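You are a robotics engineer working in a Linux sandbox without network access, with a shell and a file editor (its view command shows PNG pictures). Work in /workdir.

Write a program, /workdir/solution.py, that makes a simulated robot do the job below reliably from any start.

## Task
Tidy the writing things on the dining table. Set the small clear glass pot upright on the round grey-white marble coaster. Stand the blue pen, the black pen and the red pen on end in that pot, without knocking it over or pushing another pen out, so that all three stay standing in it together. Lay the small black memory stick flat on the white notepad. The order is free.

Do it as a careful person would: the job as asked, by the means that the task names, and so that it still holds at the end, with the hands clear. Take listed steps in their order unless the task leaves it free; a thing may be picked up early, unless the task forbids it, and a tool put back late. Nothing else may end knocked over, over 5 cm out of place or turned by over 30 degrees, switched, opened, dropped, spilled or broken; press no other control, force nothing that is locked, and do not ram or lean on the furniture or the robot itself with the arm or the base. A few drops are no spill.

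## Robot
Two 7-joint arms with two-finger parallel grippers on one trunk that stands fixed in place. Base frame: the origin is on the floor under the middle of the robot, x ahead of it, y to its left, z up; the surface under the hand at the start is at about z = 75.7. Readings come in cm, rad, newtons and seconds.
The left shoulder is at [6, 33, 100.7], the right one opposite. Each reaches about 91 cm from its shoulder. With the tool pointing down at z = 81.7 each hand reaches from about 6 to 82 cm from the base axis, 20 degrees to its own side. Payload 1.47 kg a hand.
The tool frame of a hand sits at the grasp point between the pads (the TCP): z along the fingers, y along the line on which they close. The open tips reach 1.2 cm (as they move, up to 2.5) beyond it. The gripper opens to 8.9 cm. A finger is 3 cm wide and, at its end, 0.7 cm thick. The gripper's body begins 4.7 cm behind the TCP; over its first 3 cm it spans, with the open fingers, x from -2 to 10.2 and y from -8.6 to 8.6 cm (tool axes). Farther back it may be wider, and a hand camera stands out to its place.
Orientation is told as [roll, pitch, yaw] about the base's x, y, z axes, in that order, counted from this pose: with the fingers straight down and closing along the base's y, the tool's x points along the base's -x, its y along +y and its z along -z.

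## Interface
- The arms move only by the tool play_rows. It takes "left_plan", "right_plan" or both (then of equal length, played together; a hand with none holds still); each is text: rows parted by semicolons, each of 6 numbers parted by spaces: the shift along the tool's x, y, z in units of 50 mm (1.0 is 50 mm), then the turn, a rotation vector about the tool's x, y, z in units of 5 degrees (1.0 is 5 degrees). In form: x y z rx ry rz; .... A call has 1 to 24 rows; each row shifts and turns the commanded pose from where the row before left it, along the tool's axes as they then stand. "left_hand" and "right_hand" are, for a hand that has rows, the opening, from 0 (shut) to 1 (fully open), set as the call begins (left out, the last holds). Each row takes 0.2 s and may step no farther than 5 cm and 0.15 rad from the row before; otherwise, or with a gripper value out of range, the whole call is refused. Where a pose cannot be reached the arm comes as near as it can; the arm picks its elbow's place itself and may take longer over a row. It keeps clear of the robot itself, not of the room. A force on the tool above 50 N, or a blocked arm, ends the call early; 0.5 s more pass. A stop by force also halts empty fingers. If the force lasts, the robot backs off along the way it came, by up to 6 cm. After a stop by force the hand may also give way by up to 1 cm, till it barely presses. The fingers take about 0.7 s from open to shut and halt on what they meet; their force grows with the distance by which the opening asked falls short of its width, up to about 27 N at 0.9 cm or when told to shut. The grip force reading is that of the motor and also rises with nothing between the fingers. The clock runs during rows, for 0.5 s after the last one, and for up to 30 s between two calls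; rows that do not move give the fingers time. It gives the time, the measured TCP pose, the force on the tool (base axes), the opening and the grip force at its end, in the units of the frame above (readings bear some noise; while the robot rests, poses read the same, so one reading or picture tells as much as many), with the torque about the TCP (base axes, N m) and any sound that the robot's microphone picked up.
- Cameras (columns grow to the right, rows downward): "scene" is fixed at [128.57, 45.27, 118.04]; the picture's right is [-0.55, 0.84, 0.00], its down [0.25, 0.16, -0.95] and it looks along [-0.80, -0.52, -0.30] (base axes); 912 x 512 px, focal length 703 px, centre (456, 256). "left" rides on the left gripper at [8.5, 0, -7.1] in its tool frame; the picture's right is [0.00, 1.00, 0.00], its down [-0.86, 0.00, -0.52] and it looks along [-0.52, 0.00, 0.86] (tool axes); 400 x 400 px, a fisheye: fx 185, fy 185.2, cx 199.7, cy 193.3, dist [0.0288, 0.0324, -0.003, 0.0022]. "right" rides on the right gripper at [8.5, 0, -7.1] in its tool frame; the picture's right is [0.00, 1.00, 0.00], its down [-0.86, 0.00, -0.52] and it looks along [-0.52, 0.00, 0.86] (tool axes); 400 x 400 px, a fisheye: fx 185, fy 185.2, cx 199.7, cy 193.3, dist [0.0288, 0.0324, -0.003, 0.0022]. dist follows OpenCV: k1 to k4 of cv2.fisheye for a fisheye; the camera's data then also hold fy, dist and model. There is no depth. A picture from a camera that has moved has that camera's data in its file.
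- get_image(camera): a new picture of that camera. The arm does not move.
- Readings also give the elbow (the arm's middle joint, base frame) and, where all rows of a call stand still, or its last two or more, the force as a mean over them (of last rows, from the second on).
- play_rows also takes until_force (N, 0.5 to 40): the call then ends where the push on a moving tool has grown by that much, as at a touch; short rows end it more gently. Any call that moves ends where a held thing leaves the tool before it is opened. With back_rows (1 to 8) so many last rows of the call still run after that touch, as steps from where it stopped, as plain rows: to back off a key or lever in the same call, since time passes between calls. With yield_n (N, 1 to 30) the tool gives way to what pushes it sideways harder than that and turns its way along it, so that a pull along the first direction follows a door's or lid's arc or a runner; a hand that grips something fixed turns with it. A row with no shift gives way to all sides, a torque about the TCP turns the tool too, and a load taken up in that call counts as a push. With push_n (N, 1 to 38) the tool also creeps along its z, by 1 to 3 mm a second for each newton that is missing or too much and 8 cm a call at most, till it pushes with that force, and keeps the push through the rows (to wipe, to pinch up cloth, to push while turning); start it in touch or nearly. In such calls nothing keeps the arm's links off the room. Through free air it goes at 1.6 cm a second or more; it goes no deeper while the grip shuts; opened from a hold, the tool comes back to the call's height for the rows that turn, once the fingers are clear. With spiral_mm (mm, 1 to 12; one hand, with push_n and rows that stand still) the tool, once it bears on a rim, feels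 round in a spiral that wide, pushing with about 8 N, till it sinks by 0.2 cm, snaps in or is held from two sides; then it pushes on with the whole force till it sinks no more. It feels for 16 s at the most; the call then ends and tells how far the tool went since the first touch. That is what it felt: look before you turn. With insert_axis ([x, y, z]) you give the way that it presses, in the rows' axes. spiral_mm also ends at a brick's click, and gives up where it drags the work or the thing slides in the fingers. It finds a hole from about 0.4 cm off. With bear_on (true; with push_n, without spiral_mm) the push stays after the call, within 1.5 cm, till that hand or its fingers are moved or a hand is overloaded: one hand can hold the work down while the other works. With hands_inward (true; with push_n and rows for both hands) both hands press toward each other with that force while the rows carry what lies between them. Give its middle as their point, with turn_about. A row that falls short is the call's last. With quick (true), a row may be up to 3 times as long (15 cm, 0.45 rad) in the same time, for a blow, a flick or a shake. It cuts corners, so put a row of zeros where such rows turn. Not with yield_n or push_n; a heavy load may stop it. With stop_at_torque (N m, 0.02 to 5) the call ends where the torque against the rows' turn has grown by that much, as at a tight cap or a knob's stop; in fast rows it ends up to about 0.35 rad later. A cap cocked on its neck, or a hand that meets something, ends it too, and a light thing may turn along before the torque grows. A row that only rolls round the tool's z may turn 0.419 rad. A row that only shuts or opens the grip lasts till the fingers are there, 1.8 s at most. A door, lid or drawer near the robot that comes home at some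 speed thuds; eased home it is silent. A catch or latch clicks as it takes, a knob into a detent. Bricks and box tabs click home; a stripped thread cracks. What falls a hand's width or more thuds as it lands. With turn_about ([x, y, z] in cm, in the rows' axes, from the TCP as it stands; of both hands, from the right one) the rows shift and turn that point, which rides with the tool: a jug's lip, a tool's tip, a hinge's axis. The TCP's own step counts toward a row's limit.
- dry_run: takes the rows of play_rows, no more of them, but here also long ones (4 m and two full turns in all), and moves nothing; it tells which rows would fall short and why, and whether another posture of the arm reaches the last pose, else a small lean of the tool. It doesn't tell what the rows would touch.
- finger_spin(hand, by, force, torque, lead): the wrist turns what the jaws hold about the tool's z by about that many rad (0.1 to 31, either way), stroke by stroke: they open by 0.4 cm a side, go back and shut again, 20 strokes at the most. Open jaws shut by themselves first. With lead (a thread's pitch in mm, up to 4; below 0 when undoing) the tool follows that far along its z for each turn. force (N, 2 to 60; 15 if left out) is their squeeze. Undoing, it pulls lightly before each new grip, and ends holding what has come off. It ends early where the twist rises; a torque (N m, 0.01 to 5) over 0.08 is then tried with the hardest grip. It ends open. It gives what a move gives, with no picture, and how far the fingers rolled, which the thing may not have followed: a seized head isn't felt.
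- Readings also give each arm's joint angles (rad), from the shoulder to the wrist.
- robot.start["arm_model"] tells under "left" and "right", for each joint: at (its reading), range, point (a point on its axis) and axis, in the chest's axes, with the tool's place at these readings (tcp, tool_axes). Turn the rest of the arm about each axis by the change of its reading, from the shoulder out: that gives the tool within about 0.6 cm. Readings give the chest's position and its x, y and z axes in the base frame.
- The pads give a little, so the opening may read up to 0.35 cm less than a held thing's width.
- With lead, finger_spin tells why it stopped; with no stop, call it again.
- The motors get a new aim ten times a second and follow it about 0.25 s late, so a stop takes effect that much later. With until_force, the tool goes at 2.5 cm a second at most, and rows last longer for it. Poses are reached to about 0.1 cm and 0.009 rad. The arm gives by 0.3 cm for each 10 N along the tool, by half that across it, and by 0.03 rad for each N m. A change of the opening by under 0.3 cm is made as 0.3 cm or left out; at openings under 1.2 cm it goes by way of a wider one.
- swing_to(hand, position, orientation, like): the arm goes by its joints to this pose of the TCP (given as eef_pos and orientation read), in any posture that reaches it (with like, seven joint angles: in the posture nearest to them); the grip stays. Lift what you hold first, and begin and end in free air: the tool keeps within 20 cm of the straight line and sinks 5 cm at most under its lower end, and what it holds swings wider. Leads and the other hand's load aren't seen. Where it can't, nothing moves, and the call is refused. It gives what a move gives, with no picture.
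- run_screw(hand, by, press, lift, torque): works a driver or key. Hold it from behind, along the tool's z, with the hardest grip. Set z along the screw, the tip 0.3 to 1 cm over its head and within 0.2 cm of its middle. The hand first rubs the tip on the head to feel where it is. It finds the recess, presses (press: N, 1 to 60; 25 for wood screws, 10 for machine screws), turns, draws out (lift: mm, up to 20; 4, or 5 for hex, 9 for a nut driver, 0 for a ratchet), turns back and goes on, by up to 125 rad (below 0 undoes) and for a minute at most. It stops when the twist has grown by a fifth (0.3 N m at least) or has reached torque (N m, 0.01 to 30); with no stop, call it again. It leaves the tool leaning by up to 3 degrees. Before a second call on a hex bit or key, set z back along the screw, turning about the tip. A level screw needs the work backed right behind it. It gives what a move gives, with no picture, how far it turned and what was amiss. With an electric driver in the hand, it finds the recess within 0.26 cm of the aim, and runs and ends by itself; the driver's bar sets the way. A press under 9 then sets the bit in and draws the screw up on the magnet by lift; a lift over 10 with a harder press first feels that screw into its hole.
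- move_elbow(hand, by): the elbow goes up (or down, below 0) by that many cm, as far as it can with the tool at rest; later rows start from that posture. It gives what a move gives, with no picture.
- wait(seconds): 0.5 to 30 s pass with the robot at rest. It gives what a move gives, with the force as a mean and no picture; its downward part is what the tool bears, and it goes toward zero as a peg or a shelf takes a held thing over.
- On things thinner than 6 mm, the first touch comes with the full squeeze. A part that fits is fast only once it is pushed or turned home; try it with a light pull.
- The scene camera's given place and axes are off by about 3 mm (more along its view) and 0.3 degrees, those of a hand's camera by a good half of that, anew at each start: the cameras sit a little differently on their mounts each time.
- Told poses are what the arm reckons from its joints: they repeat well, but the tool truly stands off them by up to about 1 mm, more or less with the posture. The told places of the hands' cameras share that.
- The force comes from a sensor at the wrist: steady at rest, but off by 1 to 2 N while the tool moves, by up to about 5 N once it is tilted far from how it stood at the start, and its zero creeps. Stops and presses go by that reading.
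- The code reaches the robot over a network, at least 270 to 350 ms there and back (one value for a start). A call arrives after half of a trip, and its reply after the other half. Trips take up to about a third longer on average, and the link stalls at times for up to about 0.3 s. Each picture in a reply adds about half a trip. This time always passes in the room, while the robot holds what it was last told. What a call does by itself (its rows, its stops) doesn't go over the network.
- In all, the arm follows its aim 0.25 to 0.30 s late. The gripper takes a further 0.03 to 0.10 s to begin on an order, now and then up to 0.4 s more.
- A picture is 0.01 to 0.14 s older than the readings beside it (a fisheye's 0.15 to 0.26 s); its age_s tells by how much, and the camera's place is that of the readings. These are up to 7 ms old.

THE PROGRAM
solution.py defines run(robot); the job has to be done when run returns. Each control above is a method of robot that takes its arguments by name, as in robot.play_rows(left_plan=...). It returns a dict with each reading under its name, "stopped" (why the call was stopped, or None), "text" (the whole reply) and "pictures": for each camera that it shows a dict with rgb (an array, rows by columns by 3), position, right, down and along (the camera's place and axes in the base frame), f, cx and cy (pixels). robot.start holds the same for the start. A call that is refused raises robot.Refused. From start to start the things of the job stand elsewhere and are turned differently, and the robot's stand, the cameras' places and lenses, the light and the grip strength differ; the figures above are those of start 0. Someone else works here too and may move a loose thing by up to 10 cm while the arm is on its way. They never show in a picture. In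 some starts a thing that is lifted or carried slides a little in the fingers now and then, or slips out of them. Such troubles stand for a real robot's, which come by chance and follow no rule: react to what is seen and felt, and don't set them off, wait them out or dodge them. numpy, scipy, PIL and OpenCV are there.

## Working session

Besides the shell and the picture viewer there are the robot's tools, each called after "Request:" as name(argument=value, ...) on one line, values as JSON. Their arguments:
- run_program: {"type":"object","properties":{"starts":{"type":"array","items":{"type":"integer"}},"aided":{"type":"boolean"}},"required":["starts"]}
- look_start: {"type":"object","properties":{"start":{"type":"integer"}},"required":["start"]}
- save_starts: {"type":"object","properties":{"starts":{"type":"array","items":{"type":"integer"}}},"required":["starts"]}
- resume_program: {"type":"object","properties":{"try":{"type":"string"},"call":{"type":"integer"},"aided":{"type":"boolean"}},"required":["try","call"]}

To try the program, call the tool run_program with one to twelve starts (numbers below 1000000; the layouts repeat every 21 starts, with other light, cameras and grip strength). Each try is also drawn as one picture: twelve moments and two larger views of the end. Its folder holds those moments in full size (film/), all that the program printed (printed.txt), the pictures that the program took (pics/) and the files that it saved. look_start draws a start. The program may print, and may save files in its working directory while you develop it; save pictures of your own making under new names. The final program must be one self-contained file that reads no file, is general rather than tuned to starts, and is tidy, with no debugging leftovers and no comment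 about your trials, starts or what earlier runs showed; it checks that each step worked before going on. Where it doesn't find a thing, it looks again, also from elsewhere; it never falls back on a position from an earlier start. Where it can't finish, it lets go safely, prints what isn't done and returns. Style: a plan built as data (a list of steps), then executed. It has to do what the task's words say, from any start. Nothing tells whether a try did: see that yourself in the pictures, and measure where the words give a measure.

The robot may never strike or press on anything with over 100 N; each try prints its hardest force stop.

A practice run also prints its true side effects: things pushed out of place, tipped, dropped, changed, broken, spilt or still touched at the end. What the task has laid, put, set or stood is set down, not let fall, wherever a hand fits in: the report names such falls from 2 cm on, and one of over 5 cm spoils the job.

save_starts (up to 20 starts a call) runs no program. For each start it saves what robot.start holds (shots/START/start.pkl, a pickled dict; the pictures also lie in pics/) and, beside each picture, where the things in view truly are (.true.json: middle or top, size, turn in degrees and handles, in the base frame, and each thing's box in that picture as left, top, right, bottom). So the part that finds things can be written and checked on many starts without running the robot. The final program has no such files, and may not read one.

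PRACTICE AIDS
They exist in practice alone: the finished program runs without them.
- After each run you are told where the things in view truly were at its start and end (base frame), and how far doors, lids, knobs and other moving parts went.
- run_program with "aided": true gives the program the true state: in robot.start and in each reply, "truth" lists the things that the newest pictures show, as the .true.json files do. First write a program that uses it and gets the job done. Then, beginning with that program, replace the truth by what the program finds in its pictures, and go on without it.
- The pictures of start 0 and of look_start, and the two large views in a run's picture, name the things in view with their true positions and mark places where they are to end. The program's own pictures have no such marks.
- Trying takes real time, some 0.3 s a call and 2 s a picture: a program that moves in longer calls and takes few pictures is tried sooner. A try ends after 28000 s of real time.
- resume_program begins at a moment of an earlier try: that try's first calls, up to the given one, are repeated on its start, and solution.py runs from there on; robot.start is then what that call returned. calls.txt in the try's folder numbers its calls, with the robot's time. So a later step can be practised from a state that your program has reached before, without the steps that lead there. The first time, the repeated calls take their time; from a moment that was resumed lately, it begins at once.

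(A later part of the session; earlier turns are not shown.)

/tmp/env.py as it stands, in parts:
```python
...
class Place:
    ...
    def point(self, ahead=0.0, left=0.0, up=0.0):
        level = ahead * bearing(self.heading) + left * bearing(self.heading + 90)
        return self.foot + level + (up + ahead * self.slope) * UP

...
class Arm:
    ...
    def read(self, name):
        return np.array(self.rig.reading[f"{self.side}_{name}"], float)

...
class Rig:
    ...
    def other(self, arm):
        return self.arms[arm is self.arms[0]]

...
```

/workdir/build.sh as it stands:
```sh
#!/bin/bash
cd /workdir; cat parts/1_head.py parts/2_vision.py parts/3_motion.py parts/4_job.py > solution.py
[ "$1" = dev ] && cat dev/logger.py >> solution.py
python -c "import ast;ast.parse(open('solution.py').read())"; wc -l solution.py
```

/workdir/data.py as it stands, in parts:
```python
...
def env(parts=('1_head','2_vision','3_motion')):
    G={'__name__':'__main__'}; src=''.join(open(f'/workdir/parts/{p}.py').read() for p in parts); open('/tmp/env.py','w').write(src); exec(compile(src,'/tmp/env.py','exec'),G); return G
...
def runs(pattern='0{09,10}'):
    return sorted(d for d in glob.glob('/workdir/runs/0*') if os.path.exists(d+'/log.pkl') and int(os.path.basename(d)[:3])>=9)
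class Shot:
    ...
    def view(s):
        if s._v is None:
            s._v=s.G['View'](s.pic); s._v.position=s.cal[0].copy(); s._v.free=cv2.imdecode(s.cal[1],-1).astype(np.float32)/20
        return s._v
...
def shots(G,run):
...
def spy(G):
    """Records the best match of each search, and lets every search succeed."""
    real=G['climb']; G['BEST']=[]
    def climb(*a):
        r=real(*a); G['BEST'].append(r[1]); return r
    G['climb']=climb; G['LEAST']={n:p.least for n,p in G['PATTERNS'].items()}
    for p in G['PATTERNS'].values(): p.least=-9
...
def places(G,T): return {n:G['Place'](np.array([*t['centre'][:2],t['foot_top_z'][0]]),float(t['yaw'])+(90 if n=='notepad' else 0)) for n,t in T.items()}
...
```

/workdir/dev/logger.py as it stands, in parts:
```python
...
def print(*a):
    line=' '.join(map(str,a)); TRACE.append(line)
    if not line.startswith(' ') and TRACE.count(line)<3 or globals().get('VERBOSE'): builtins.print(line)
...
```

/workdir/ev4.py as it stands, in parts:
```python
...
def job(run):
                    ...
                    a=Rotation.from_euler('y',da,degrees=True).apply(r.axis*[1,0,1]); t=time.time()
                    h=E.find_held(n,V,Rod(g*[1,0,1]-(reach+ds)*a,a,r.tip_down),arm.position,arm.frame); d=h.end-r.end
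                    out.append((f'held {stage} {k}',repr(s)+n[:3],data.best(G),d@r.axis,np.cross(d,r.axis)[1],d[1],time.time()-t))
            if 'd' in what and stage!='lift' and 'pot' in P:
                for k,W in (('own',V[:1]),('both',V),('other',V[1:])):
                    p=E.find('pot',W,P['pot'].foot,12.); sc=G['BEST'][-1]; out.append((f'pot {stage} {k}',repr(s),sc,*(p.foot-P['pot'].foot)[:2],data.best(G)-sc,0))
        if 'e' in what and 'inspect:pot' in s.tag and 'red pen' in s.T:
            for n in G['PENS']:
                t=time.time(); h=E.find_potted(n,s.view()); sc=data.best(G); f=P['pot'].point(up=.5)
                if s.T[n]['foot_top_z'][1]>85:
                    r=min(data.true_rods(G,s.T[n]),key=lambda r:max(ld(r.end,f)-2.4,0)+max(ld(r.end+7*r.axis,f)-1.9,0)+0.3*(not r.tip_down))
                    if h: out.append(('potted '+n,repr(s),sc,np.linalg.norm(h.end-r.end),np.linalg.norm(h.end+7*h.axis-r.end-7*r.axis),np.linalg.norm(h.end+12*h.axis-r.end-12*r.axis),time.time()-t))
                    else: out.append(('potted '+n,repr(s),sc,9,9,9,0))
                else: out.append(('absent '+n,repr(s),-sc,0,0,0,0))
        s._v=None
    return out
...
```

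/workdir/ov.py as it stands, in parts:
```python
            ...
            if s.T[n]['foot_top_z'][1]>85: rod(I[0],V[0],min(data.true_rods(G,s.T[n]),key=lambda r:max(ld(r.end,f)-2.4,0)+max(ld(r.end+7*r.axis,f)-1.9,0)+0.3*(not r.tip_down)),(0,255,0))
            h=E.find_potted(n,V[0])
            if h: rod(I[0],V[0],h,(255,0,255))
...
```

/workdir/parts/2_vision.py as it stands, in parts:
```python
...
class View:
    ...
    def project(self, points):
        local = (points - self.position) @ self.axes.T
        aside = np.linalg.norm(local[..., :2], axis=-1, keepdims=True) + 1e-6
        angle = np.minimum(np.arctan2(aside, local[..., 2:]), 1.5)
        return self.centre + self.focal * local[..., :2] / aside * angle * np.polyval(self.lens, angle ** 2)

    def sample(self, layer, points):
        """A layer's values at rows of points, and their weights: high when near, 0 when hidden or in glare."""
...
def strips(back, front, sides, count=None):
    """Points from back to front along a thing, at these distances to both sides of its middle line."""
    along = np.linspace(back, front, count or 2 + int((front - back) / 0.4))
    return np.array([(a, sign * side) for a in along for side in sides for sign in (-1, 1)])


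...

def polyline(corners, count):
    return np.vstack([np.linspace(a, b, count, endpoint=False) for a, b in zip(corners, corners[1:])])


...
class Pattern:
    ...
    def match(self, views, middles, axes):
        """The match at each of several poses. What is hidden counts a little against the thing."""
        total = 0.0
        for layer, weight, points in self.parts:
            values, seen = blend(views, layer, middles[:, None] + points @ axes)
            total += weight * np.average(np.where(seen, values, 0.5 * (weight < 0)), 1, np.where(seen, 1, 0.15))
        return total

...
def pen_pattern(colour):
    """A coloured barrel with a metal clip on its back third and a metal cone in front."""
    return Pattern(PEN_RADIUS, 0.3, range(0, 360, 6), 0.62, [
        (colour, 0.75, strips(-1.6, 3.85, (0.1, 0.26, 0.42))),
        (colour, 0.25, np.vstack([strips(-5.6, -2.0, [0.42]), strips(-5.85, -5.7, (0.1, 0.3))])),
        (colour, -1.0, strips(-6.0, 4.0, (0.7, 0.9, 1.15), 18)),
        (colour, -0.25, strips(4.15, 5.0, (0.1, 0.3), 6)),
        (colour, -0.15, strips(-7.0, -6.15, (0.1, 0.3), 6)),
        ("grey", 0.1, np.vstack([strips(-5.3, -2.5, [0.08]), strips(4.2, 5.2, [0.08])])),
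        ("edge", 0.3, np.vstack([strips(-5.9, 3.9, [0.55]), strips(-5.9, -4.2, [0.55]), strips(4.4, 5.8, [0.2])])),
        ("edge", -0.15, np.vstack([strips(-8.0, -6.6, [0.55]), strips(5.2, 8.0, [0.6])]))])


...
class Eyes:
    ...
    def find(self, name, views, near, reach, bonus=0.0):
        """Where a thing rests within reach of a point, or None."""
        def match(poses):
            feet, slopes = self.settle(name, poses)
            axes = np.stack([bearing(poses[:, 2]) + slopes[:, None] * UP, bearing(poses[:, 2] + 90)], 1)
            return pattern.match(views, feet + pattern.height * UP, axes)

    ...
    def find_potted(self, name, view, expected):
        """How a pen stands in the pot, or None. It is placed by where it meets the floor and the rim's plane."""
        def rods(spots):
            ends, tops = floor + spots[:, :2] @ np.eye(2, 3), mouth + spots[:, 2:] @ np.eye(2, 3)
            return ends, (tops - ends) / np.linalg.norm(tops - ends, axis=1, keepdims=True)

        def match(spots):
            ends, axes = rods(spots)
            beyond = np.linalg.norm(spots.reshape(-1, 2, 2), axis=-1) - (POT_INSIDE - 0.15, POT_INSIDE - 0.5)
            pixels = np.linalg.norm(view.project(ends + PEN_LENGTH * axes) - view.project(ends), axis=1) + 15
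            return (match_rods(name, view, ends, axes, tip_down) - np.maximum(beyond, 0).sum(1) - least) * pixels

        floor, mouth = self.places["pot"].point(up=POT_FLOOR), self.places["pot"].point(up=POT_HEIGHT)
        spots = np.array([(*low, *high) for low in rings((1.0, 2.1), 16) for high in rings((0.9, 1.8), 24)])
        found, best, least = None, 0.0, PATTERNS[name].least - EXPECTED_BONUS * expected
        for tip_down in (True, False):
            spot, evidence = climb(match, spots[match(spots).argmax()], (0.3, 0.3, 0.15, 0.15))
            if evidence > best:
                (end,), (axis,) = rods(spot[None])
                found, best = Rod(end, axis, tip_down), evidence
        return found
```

```bash
cd /workdir && grep -v "pic[0-9]" runs/011_start43/trace.txt | sed -e 's/ q \[[^]]*\]//' | cut -c1-210 | sed -n '1,12p;52,135p'
```

```text
      ~ find bowl ([57.58, 60.42, 75.7], 0.0, 0.0) [0.89, 0.89, 0.89, 0.89]
  #1 t2.4 l swing<travel<survey [45.89, 29.44, 98.92] w8.88 F[0.1, 0.5, 0.0] dq 0.03
  #3 t5.5 l swing<travel<survey [61.99, 20.86, 98.97] w8.88 F[-0.2, 0.3, 0.5] dq 0.02
  #5 t10.7 l swing<travel<begin<park<survey [56.85, 34.49, 108.37] w8.88 F[-0.4, 0.0, 1.5] dq 0.00
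  #6 t12.1 l swing<travel<begin<park<survey [57.48, 34.59, 100.79] w8.88 F[-0.3, 0.1, 1.0] dq 0.01
  #7 t14.2 r swing<travel<survey [45.96, -29.44, 98.95] w8.88 F[0.0, -0.2, 0.1] dq 0.02
  #9 t17.2 r swing<travel<survey [62.01, -20.86, 98.95] w8.88 F[-0.3, 0.0, -0.1] dq 0.02
  #11 t21.9 r swing<travel<begin<park<survey [51.99, -32.91, 103.7] w8.88 F[-0.2, 0.0, 0.0] dq 0.10
      ~ find bowl ([58.5, 59.53, 75.7], 0.0, 0.0) [0.91, 0.91, 0.91, 0.91]
      ~ find notepad ([55.43, -21.42, 75.7], 96.8, 0.0) [1.05, 0.55, 0.45, 0.34]
      ~ find coaster ([46.25, 15.6, 75.7], 0.0, 0.0) [0.66, 0.39, 0.29, 0.25]
      ~ find pot ([50.46, 32.99, 75.7], 0.0, 0.0) [0.33, 0.23, 0.17, 0.17]
        * ('yoghurt pot', 0) [47.7, 22.1, 82.1] 74.0 0 [78.7, 85.5]  in tool [0.04 0.03 1.43]
      ~ find_carried  [47.72, 22.12, 78.88] [0.55]
  #44 t98.4 l slide<carry<put:pot [46.19, 15.58, 83.5] w5.73 F[0.0, 0.2, -0.5]
        * ('yoghurt pot', 0) [46.2, 15.6, 82.1] 74.0 0 [78.7, 85.5]  in tool [-0.01 -0.02  1.4 ]
      ~ find_carried  [46.22, 15.59, 78.88] [0.53]
      ~ find coaster ([46.3, 15.6, 75.7], 0.0, 0.0) [0.59, 0.59, 0.21, 0.2]
  #48 t102.6 l slide<feel<carry<put:pot [46.22, 15.61, 81.68] w5.73 F[-0.4, 0.4, 0.8] STOP stopped in row 6 (left hand): the force on the tool changed by as much as was asked; the commanded pose now li
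        * ('yoghurt pot', 0) [46.2, 15.6, 80.3] 74.0 0 [76.9, 83.7]  in tool [-0.    0.02  1.38]
  #49 t103.9 l grip<let_go<put:pot [46.23, 15.6, 81.69] w8.83 F[0.1, 0.0, 0.3]
  #50 t105.6 l slide<rise<put:pot [46.18, 15.64, 90.73] w8.83 F[0.2, 0.1, 0.0]
  #51 t107.3 l swing<travel<begin<look_down_on<inspect:pot [42.94, 21.51, 89.99] w8.83 F[0.0, 0.2, 0.8] dq 0.01
      ~ find coaster ([46.32, 15.47, 75.7], 0.0, 0.0) [0.77, 0.77, 0.29, 0.25]
      ~ find pot ([46.27, 15.54, 76.9], 0.0, 0.0) [0.93, 0.93, 0.26, 0.14]
  #53 t111.9 l swing<travel<begin<park<begin [44.02, 33.06, 100.84] w8.83 F[-0.1, 0.8, 1.3] dq 0.06
  #54 t115.3 r swing<travel<begin<take:black<stand:black [30.38, 25.54, 87.13] w8.88 F[0.0, -0.1, 0.1] dq 0.01
      ~ find black pen ([31.76, 21.99, 75.7], 292.6, 0.0) [1.07, 1.07, 0.87, 0.84]
  #56 t119.3 r slide<feel<take:black<stand:black [30.29, 25.62, 83.26] w3.0 F[0.0, -0.2, 0.3]
      ~ find black pen ([31.9, 21.9, 75.7], 292.3, 0.0) [1.08, 1.08, 0.88, 0.85]
  #58 t122.7 r slide<feel<take:black<stand:black [30.29, 25.54, 80.39] w3.0 F[0.0, 0.1, 0.1]
      ~ find black pen ([31.93, 21.9, 75.7], 292.3, 0.0) [1.06, 1.06, 0.85, 0.85]
  #60 t126.3 r slide<feel<close_on<take:black<stand:black [30.4, 25.6, 78.18] w3.0 F[0.1, -0.2, 0.7] STOP stopped in row 6 (right hand): the force on the tool changed by as much as was asked; the commanded pose
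  #61 t128.6 r grip<close_on<take:black<stand:black [30.33, 25.68, 78.21] w1.12 F[0.1, -0.9, 2.2]
  #62 t130.5 r slide<rise<stand:black [30.34, 25.6, 87.07] w1.12 F[-0.1, 0.0, -0.2]
        * ('pen', 1) [31.9, 21.8, 85.1] -68.0 0 [84.5, 85.7]  in tool [ 4.11 -0.02  1.96]
  REFUSED swing_to swing<travel<begin<stand:black it found no way there; nothing moved {'hand': 'right', 'position': [50.35, 15.54, 99.98], 'orientation': [-0.0, -1.25, 0.0], 'like': [1.09, 0.38, -0.01, 1.84, -
  #64 t137.2 r swing<travel<begin<stand:black [40.7, 18.77, 89.63] w1.08 F[-0.1, 0.1, -0.1] dq 2.08
        * ('pen', 1) [45.1, 20.2, 89.5] 26.0 30 [86.5, 92.5]  in tool [ 4.18 -0.03  1.99]
  #65 t142.9 r swing<travel<begin<stand:black [48.42, 15.54, 96.12] w1.08 F[-0.3, -0.2, -0.4] dq 0.74
        * ('pen', 1) [49.2, 18.7, 92.9] 106.0 59 [88.9, 96.8]  in tool [4.13 0.09 1.97]
  #66 t146.4 r swing<travel<begin<stand:black [50.38, 15.49, 99.98] w1.08 F[-0.2, -0.1, -0.5] dq 0.01
        * ('pen', 1) [51.0, 15.5, 95.4] 179.0 72 [89.6, 101.3]  in tool [ 4.15 -0.    2.03]
      ~ find_held black pen ([10.17, 0.0, 2.07], [-1.0, 0.0, -0.01], True) [1.58]
   black pen right [ 0.   18.    0.82  0.  ]
  #69 t151.1 r slide<feel<insert<stand:black [48.73, 15.55, 95.02] w1.08 F[-0.3, -0.2, -0.3]
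        * ('pen', 1) [49.3, 15.5, 90.5] -180.0 71 [84.6, 96.3]  in tool [ 4.1  -0.03  1.98]
      ~ find_held black pen ([9.94, 0.0, 2.01], [-1.0, 0.0, -0.01], True) [1.49]
      ~ find pot ([46.45, 15.52, 76.9], 0.0, 0.0) [0.59, 0.59, 0.14, 0.12]
   black pen right [ 0.   18.    0.82  0.  ]
  #72 t157.0 r slide<feel<insert<stand:black [46.65, 15.55, 88.94] w1.08 F[-0.3, -0.3, -0.3]
        * ('pen', 1) [47.2, 15.6, 84.4] 179.0 72 [78.5, 90.3]  in tool [4.14 0.03 1.95]
  #73 t159.8 r slide<feel<insert<stand:black [46.35, 15.49, 87.63] w1.08 F[-0.2, -0.3, 0.3] STOP stopped in row 10 (right hand): the force on the tool changed by as much as was asked; the commanded pose now 
        * ('pen', 1) [46.9, 15.5, 83.1] 179.0 72 [77.2, 89.0]  in tool [ 4.13 -0.01  1.95]
  #74 t161.2 r grip<let_go<stand:black [46.35, 15.49, 87.62] w2.39 F[-0.3, -0.2, -0.2]
        * ('pen', 1) [47.2, 15.5, 82.5] -180.0 57 [77.2, 87.8]  in tool [ 4.59 -0.02  2.42]
  #75 t163.9 r slide<stand:black [43.41, 15.56, 98.08] w2.39 F[-0.2, -0.3, -0.2]
  #76 t167.3 r swing<travel<begin<look_down_on<inspect:pot [46.35, 8.62, 89.98] w2.39 F[0.0, -0.1, 0.1] dq 0.02
      ~ find coaster ([46.32, 15.5, 75.7], 0.0, 0.0) [0.72, 0.72, 0.33, 0.3]
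      ~ find pot ([46.2, 15.46, 76.9], 0.0, 0.0) [0.92, 0.92, 0.18, 0.16]
      ~ find_potted black pen ([43.96, 15.42, 77.4], [0.54, 0.01, 0.84], True) [34.69, 21.2]
  #78 t171.9 r swing<travel<begin<park<begin [51.98, -33.01, 103.68] w2.39 F[0.2, -0.3, 0.1] dq 0.10
  #79 t173.5 r grip<park<begin<take:red<stand:red [51.98, -33.01, 103.67] w8.83 F[-0.1, -0.2, -0.1]
  #80 t176.3 l swing<travel<begin<take:red<stand:red [31.09, -21.13, 87.35] w8.83 F[0.1, 0.0, 0.6] dq 0.01
      ~ find red pen ([35.33, -20.35, 75.7], 8.8, 0.0) [0.91, 0.91, 0.75, 0.74]
  #82 t180.5 l slide<feel<take:red<stand:red [30.98, -21.02, 83.35] w2.95 F[-0.1, 0.0, 0.7]
      ~ find red pen ([35.33, -20.32, 75.7], 9.2, 0.0) [0.97, 0.97, 0.76, 0.63]
  #84 t183.8 l slide<feel<take:red<stand:red [30.9, -21.03, 80.73] w2.95 F[-0.3, -0.4, 0.9]
      ~ find red pen ([35.42, -20.29, 75.7], 9.2, 0.0) [0.93, 0.93, 0.79, 0.7]
  #86 t187.2 l slide<feel<close_on<take:red<stand:red [31.01, -21.05, 78.42] w2.95 F[-0.2, 0.3, 1.2] STOP stopped in row 6 (left hand): the force on the tool changed by as much as was asked; the commanded pose 
  #87 t188.8 l grip<close_on<take:red<stand:red [31.01, -21.06, 78.45] w1.08 F[0.0, -0.1, 1.2]
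  #88 t190.5 l slide<rise<stand:red [30.95, -20.96, 87.37] w1.08 F[-0.4, 0.3, 0.4]
        * ('pen', 2) [35.4, -20.3, 85.2] 9.0 0 [84.6, 85.7]  in tool [4.06 0.05 2.9 ]
  #89 t193.7 l swing<travel<begin<stand:red [37.82, -13.09, 90.57] w0.0 F[2.5, 0.8, 0.7] dq 1.63 STOP stopped (left hand): the held thing left the tool; the commanded pose is now the measured one
        * ('pen', 2) [40.3, -15.7, 76.2] -18.0 90 [75.7, 76.8] 
the left arm was stopped on its way
the red pen slipped out of the fingers
  #90 t197.0 l swing<travel<begin<look_down_on<inspect:pot [46.32, 8.66, 89.98] w0.0 F[0.0, -0.1, 0.0] dq 0.06
      ~ find coaster ([46.42, 15.6, 75.7], 0.0, 0.0) [0.75, 0.75, 0.34, 0.28]
      ~ find pot ([46.28, 15.57, 76.9], 0.0, 0.0) [0.85, 0.85, 0.16, 0.14]
      ~ find_potted black pen ([44.04, 15.53, 77.4], [0.54, 0.01, 0.84], True) [48.01, 29.82]
      ~ find_potted red pen None [-5.65, -5.69]
  #92 t200.4 l swing<travel<begin<look_down_on<known:red [31.78, -16.64, 92.93] w0.0 F[-0.3, -0.3, 0.3] dq 0.02
      ~ find red pen ([38.46, -15.07, 75.7], 162.9, 0.0) [0.85, 0.8, 0.53, 0.5]
  #94 t209.1 l swing<travel<begin<take:red<stand:red [42.71, -16.34, 87.34] w0.0 F[-0.2, 0.4, -0.2] dq 0.06
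      ~ find red pen ([38.55, -15.07, 75.7], 162.0, 0.0) [0.87, 0.87, 0.87, 0.51]
  #96 t212.8 l slide<feel<take:red<stand:red [42.79, -16.42, 83.39] w3.0 F[-0.2, 0.3, -0.2]
      ~ find red pen ([38.61, -15.14, 75.7], 162.3, 0.0) [0.92, 0.92, 0.9, 0.64]
  #98 t216.1 l slide<feel<take:red<stand:red [42.8, -16.53, 80.58] w3.0 F[-0.1, 0.4, -0.2]
      ~ find red pen ([38.58, -15.1, 75.7], 162.3, 0.0) [0.95, 0.94, 0.94, 0.55]
  #100 t219.6 l slide<feel<close_on<take:red<stand:red [42.86, -16.51, 78.41] w3.0 F[0.0, 0.4, 0.3] STOP stopped in row 6 (left hand): the force on the tool changed by as much as was asked; the commanded pose n
  #101 t221.1 l grip<close_on<take:red<stand:red [42.86, -16.51, 78.44] w1.08 F[0.0, 0.8, 0.6]
  #102 t222.8 l slide<rise<stand:red [42.84, -16.5, 87.43] w1.08 F[-0.1, 0.7, -0.4]
        * ('pen', 2) [40.3, -15.7, 85.2] -18.0 90 [84.7, 85.8]  in tool [ 2.23 -0.01  2.66]
  #103 t226.8 l swing<travel<begin<stand:red [47.73, 14.53, 100.95] w1.08 F[0.3, -1.7, 1.3] dq 0.04
        * ('pen', 2) [49.4, 15.0, 98.0] 16.0 90 [92.0, 104.0]  in tool [2.17 0.02 2.64]
```

View /workdir/runs/011_start43/film.png

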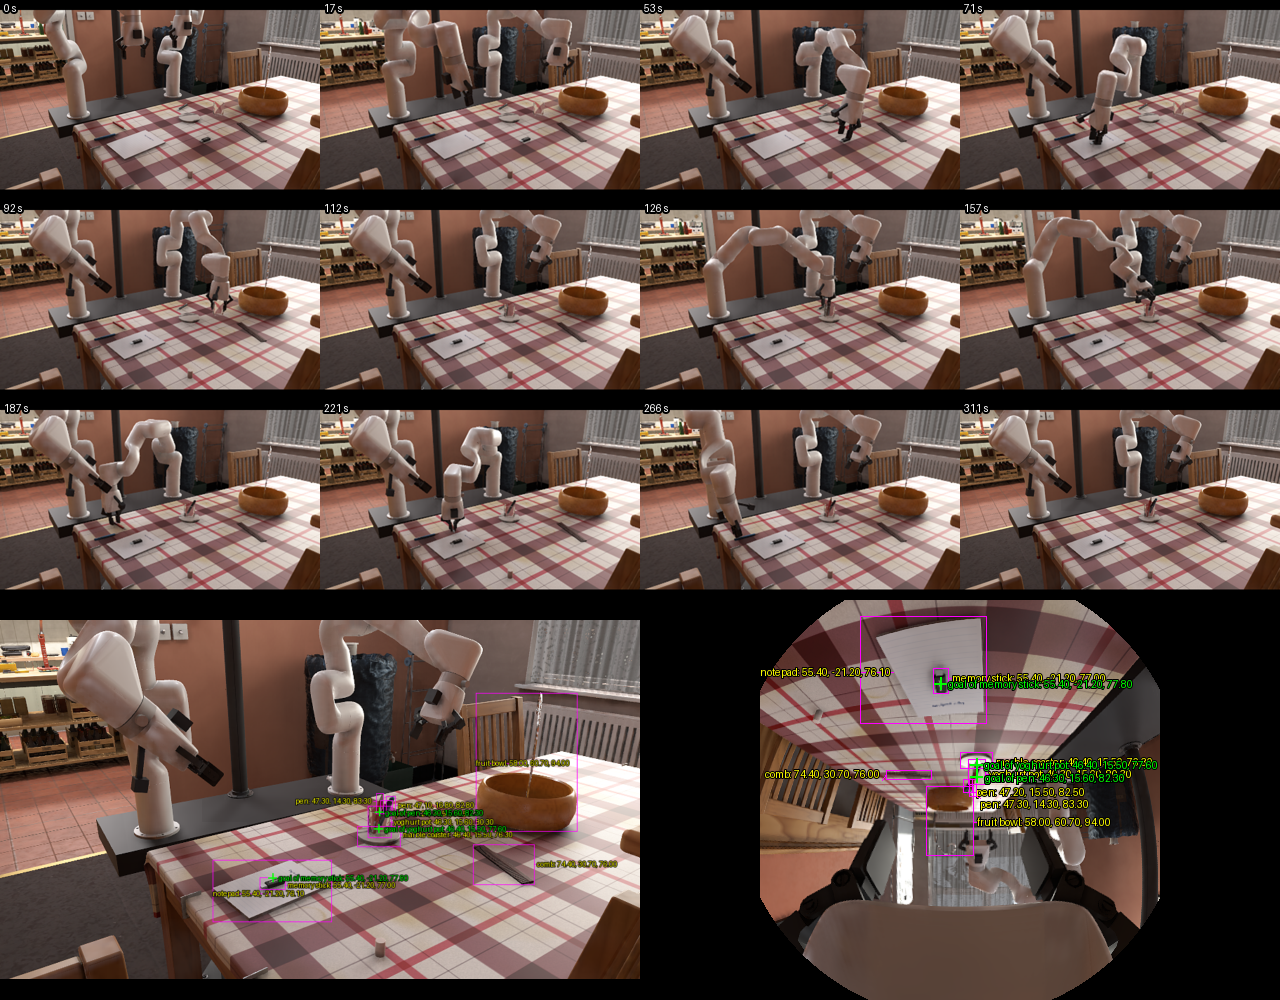

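```bash
cd /workdir && grep -n "pic.*red" runs/011_start43/trace.txt | head -12; cat > lay2.py <<'EOF'
"""lay2.py name@run:idx ... : strip along the true pen."""
import data, numpy as np, sys, cv2
G=data.env(); Place=G['Place']; cache={}; ims=[]
for a in sys.argv[1:]:
    n,ri=a.split('@'); r,i=ri.split(':'); r='/workdir/runs/'+r.replace('s','_start'); n=n+' pen'
    if r not in cache: cache={r:data.shots(G,r)}
    s=cache[r][int(i)]; v=s.view(); P=data.places(G,s.T)[n]
    A,B=np.meshgrid(np.arange(-8,8,.025),np.arange(1.5,-1.5,-.025))
    pts=P.foot+A[...,None]*G['bearing'](P.heading)+B[...,None]*G['bearing'](P.heading+90)+[0,0,.55]
    rgb=cv2.remap(s.pic['rgb'],v.project(pts).astype(np.float32),None,cv2.INTER_CUBIC); val,w=v.sample(n.split()[0],pts); L=np.dstack([val*255,v.sample('grey',pts)[0]*120,v.sample('edge',pts)[0]*255]).astype(np.uint8)
    for x in range(-6,7): cv2.line(rgb,(320+40*x,114),(320+40*x,120),(0,255,0))
    cv2.putText(rgb,a,(3,14),0,0.5,(0,255,0),1); ims.append(np.hstack([rgb,L]))
cv2.imwrite('v/l.jpg',np.vstack(ims)[:,:,::-1],[1,93])
EOF
OMP_NUM_THREADS=1 python lay2.py red@011s43:30 red@011s43:33 red@011s43:34 red@011s43:36 black@011s43:23 blue@010s25:45 black@010s25:35 black@010s16:47
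```

```text
131:  #81 pic27 left look<take:red<stand:red
134:  #83 pic28 left look<take:red<stand:red
137:  #85 pic29 left look<take:red<stand:red
154:  #93 pic31 left look<look_down_on<known:red<take:red<stand:red
157:  #95 pic32 left look<take:red<stand:red
160:  #97 pic33 left look<take:red<stand:red
163:  #99 pic34 left look<take:red<stand:red
171:  #104 pic35 left look<both_views<insert<stand:red
172:  #105 pic36 right look<both_views<insert<stand:red
177:  #107 pic37 left look<both_views<insert<stand:red
178:  #108 pic38 right look<both_views<insert<stand:red
```

View /workdir/v/l.jpg

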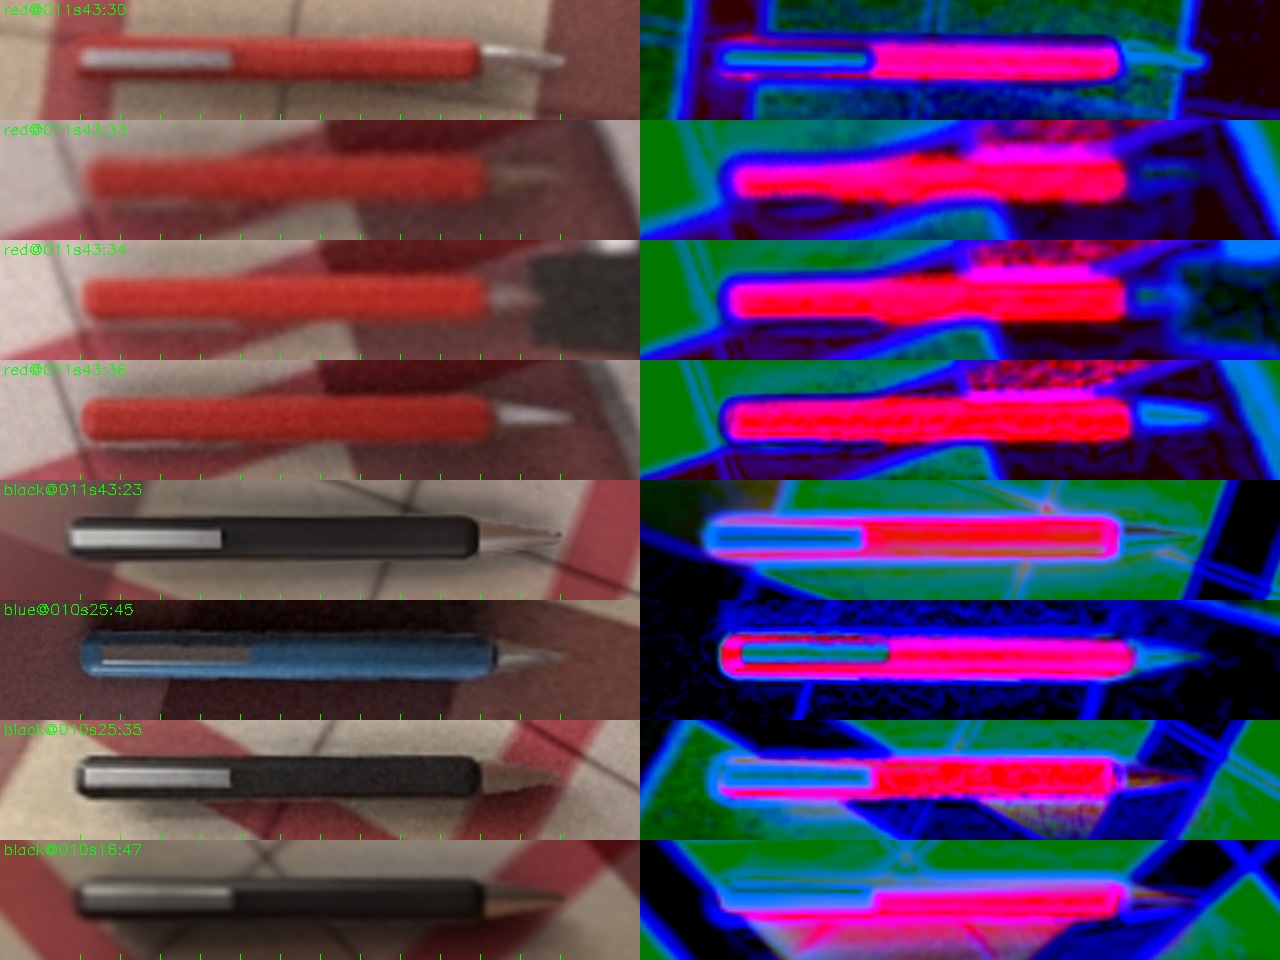

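```bash
cd /workdir && cat > ev5.py <<'EOF'
"""Cone evidence at the true end and at the other."""
import data, numpy as np, sys, cv2
from multiprocessing import Pool
cv2.setNumThreads(1); G=data.env(); data.spy(G); pl=G['polyline']; st=G['strips']; b=G['bearing']
def cone(w0,w1,a0=4.3,a1=5.7): return np.vstack([np.linspace((a0,w0),(a1,w1),8),np.linspace((a1,-w1),(a0,-w0),8)])
C={'o.33':[('outline',1,cone(.33,.08))],'o.33b':[('outline',1,cone(.33,.14,4.4,5.5))],'o.28':[('outline',1,cone(.28,.12,4.4,5.6))],'o.4':[('outline',1,cone(.4,.18,4.4,5.6))],'edge':[('edge',1,cone(.33,.1))],
'o-':[('outline',1,cone(.33,.14,4.4,5.5)),('outline',-.5,cone(.9,.7,4.4,5.5))],'o+e':[('outline',.6,cone(.3,.14,4.4,5.5)),('edge',.4,cone(.3,.14,4.4,5.5)),('edge',-.4,cone(.9,.7,4.4,5.5))],'grey':[('grey',1,st(4.2,5.2,[.08])),('grey',-1,st(4.2,5.2,[.8]))]}
def job(run):
    out=[]
    for s in data.shots(G,run):
        if not s.T or not s.tag.startswith('take:') or 'stand' not in s.tag: continue
        n=s.tag[5:].split('<')[0]+' pen'; P=data.places(G,s.T)
        if n not in P: continue
        E=G['Eyes']({k:P[k] for k in('coaster','notepad') if k in P}); p=E.find(n,[s.view()],P[n].foot,4.)
        if abs(G['wrapped'](p.heading-P[n].heading))>90: p=G['Place'](p.point(-2),p.heading+180)
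        m=np.array([p.point(0,0,.55),p.point(-2,0,.55)]); h=np.array([p.heading,p.heading+180]); ax=np.stack([b(h),b(h+90)],1)
        out.append((repr(s),[G['Pattern'](0,0,0,0,c).match([s.view()],m,ax) for c in C.values()])); s._v=None
    return out
R=sum(Pool(2).map(job,data.runs()),[]); A=np.array([r[1] for r in R])
for i,k in enumerate(C):
    d=A[:,i,0]-A[:,i,1]; print(k,len(d),'true',np.percentile(A[:,i,0],[0,10,50]).round(2),'other',np.percentile(A[:,i,1],[50,90,100]).round(2),'diff',np.percentile(d,[0,2,10,50]).round(2),'neg',(d<0).sum(),[R[j][0] for j in np.argsort(d)[:3]],[round(d[j],2) for j,r in enumerate(R) if r[0] in('011_start43:34','011_start43:35','011_start43:36')])
EOF
OMP_NUM_THREADS=1 python ev5.py
```

```text
o.33 243 true [0.05 0.2  0.49] other [0.03 0.14 0.46] diff [-0.26 -0.08  0.13  0.42] neg 7 ['009_start13:33', '010_start29:57', '009_start13:34'] [np.float64(0.4), np.float64(0.44), np.float64(0.51)]
o.33b 243 true [0.04 0.18 0.53] other [0.03 0.14 0.47] diff [-0.24 -0.11  0.11  0.47] neg 13 ['010_start29:57', '009_start13:34', '009_start5:23'] [np.float64(0.71), np.float64(0.48), np.float64(0.57)]
o.28 243 true [0.04 0.25 0.54] other [0.02 0.16 0.5 ] diff [-0.3  -0.02  0.18  0.49] neg 6 ['009_start13:34', '009_start13:33', '010_start29:57'] [np.float64(0.6), np.float64(0.54), np.float64(0.62)]
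o.4 243 true [0.01 0.17 0.46] other [0.03 0.16 0.44] diff [-0.29 -0.12  0.07  0.41] neg 16 ['009_start5:22', '009_start5:23', '009_start5:24'] [np.float64(0.63), np.float64(0.5), np.float64(0.61)]
edge 243 true [0.27 0.49 0.74] other [0.24 0.54 0.79] diff [-0.33 -0.13  0.08  0.46] neg 16 ['010_start32:23', '010_start29:59', '009_start12:32'] [np.float64(0.41), np.float64(0.53), np.float64(0.78)]
o- 243 true [-0.16  0.07  0.38] other [0.   0.11 0.45] diff [-0.53 -0.17  0.    0.37] neg 24 ['009_start13:34', '009_start13:33', '010_start29:57'] [np.float64(0.58), np.float64(0.37), np.float64(0.53)]
o+e 243 true [-0.06  0.16  0.44] other [0.01 0.2  0.5 ] diff [-0.36 -0.16  0.07  0.4 ] neg 16 ['009_start13:34', '009_start13:33', '009_start7:48'] [np.float64(0.54), np.float64(0.54), np.float64(0.69)]
grey 243 true [-0.49 -0.09  0.37] other [0.   0.14 0.36] diff [-0.49 -0.46 -0.17  0.37] neg 55 ['011_start40:40', '009_start7:23', '009_start5:23'] [np.float64(0.37), np.float64(0.53), np.float64(0.85)]
```

```bash
cd /workdir && python - <<'EOF'
def sub(s,a,b):
    assert s.count(a)==1,(s.count(a),a); return s.replace(a,b)
p='parts/2_vision.py'; s=open(p).read()
s=sub(s,'''        ("grey", 0.1, np.vstack([strips(-5.3, -2.5, [0.08]), strips(4.2, 5.2, [0.08])])),
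        ("edge", 0.3, np.vstack([strips(-5.9, 3.9, [0.55]), strips(-5.9, -4.2, [0.55]), strips(4.4, 5.8, [0.2])])),
''','''        ("grey", 0.08, strips(-5.3, -2.5, [0.08])),
        ("outline", 0.22, np.vstack([np.linspace((4.4, 0.28), (5.6, 0.12), 8), np.linspace((5.6, -0.12), (4.4, -0.28), 8)])),
        ("edge", 0.27, np.vstack([strips(-5.9, 3.9, [0.55]), strips(-5.9, -4.2, [0.55])])),
''')
open(p,'w').write(s)
EOF
time OMP_NUM_THREADS=1 python ev1.py red,black,blue
```

```text
('black pen', 'take') 87 score [0.78 0.88 1.05] false [0.39 0.53 0.72] |a| [0.08 0.22 0.36] mean a -0.05 |b| [0.05 0.14 0.25] dh [0.3 3.3] flips 0 t 0.72
     low [('010_start17:44', np.float64(0.78)), ('010_start17:45', np.float64(0.8)), ('010_start16:46', np.float64(0.82))] false [('009_start10:23', np.float64(0.72)), ('009_start11:30', np.float64(0.66))] off ['010_start17:44', '009_start14:34', '010_start16:47']
('blue pen', 'take') 75 score [1.08 1.19 1.3 ] false [0.35 0.38 0.41] |a| [0.1  0.18 0.25] mean a -0.01 |b| [0.04 0.12 0.4 ] dh [0.4 2. ] flips 0 t 0.7
     low [('009_start5:44', np.float64(1.08)), ('009_start5:43', np.float64(1.08)), ('009_start5:42', np.float64(1.08))] false [('009_start12:42', np.float64(0.41)), ('009_start12:43', np.float64(0.4))] off ['009_start14:45', '009_start14:46', '009_start14:47']
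('red pen', 'take') 81 score [0.87 0.94 1.05] false [0.51 0.62 0.71] |a| [0.08 0.17 0.24] mean a -0.05 |b| [0.05 0.13 0.19] dh [0.4 1.8] flips 0 t 0.71
     low [('010_start29:50', np.float64(0.87)), ('010_start32:33', np.float64(0.89)), ('009_start7:37', np.float64(0.9))] false [('010_start29:58', np.float64(0.71)), ('010_start29:50', np.float64(0.67))] off ['011_start43:36', '011_start42:30', '011_start43:35']
real	3m18.471s
user	6m20.743s
sys	0m0.553s
```

```bash
cd /workdir && sed -i 's/range(0, 360, 6), 0.62/range(0, 360, 6), 0.72/; s/PATTERNS\[name\].least - EXPECTED_BONUS \* expected/0.64 - EXPECTED_BONUS * expected/' parts/2_vision.py && sed -i 's/E.find_potted(n,s.view())/E.find_potted(n,s.view(),True)/' ev4.py && sed -i 's/E.find_potted(n,V\[0\])/E.find_potted(n,V[0],True)/' ov.py && OMP_NUM_THREADS=1 python ev4.py ce | grep -v lift | cut -c1-220; ./build.sh dev
```

```text
absent black pen 47 score [-8.37 -0.29  2.36] [0. 0. 0.] [0. 0. 0.] [0. 0. 0.] mean [0. 0. 0.] t 0.0
      low [('011_start41:41', -8.37), ('010_start20:25', -1.45), ('011_start41:29', -0.65)] off ['009_start10:21', '009_start11:22', '009_start11:26', '009_start11:31']
absent blue pen 63 score [0.46 0.71 1.57] [0. 0. 0.] [0. 0. 0.] [0. 0. 0.] mean [0. 0. 0.] t 0.0
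      low [('010_start30:50', 0.46), ('010_start32:42', 0.49), ('009_start6:42', 0.56)] off ['009_start10:21', '009_start10:31', '009_start10:35', '009_start11:22']
absent red pen 54 score [0.49 0.73 2.03] [0. 0. 0.] [0. 0. 0.] [0. 0. 0.] mean [0. 0. 0.] t 0.0
      low [('009_start10:46', 0.49), ('010_start29:49', 0.5), ('010_start22:33', 0.64)] off ['009_start10:21', '009_start10:31', '009_start10:35', '009_start10:46']
held high off 74 score [0.74 1.07 1.35] [0.12 0.36 0.82] [0.23 0.94 1.54] [0.04 0.11 0.21] mean [-0.04 -0.18  0.01] t 0.04
      low [('009_start5:37bla', 0.74), ('009_start6:38bla', 0.91), ('010_start17:38red', 0.97)] off ['010_start16:50bla', '009_start6:48blu', '011_start41:25blu', '009_start6:38bla']
held high same 74 score [0.87 1.14 1.42] [0.09 0.2  0.38] [0.14 0.29 0.4 ] [0.04 0.11 0.21] mean [-0.04 -0.09  0.01] t 0.04
      low [('009_start18:59bla', 0.87), ('010_start32:28bla', 0.97), ('009_start6:38bla', 0.98)] off ['010_start25:38bla', '009_start5:37bla', '010_start23:41bla', '011_start42:33red']
      low [('010_start30:54blu', 1.18), ('009_start18:57bla', 1.21), ('009_start6:36bla', 1.27)] off ['010_start32:26bla', '010_start21:46blu', '010_start15:47blu', '010_start15:27bla']
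      low [('009_start6:36bla', 1.16), ('009_start6:46blu', 1.16), ('010_start15:27bla', 1.16)] off ['010_start21:36red', '009_start7:40red', '010_start30:27red', '009_start12:45blu']
held low off 73 score [0.8  1.03 1.34] [0.1  0.39 0.96] [0.19 1.01 1.36] [0.04 0.11 0.17] mean [-0.07  0.03  0.01] t 0.04
      low [('009_start5:39bla', 0.8), ('009_start18:61bla', 0.9), ('009_start13:40bla', 0.92)] off ['009_start11:40bla', '009_start10:44blu', '010_start16:42red', '009_start12:29red']
held low same 73 score [0.92 1.11 1.42] [0.07 0.21 0.54] [0.11 0.24 0.43] [0.04 0.11 0.17] mean [-0.06 -0.06  0.01] t 0.04
      low [('010_start16:52bla', 0.92), ('009_start5:39bla', 0.97), ('009_start6:40bla', 1.0)] off ['010_start29:32bla', '009_start6:30red', '010_start23:43bla', '010_start22:41red']
potted black pen 56 score [ 2.76 20.74 38.79] [0.31 0.71 3.31] [0.23 0.45 1.39] [0.38 0.98 2.56] mean [0.4  0.29 0.5 ] t 0.35
      low [('009_start5:51', 2.76), ('010_start17:52', 11.03), ('010_start23:55', 14.97)] off ['010_start17:52', '009_start5:51', '010_start23:55', '010_start23:45']
potted blue pen 40 score [12.55 26.81 41.99] [0.27 0.88 1.21] [0.2  0.48 1.25] [0.39 0.82 2.12] mean [0.37 0.29 0.48] t 0.37
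      low [('009_start7:56', 12.55), ('011_start41:49', 26.58), ('011_start43:49', 26.69)] off ['009_start5:51', '009_start7:56', '011_start43:49', '010_start29:49']
potted red pen 49 score [ 8.11 24.28 38.53] [0.25 0.64 1.71] [0.2  0.51 1.37] [0.43 1.56 3.08] mean [0.37 0.29 0.61] t 0.35
      low [('009_start5:51', 8.11), ('011_start43:49', 11.23), ('011_start43:41', 13.37)] off ['009_start5:51', '011_start43:41', '011_start43:49', '009_start6:42']
1375 solution.py
```

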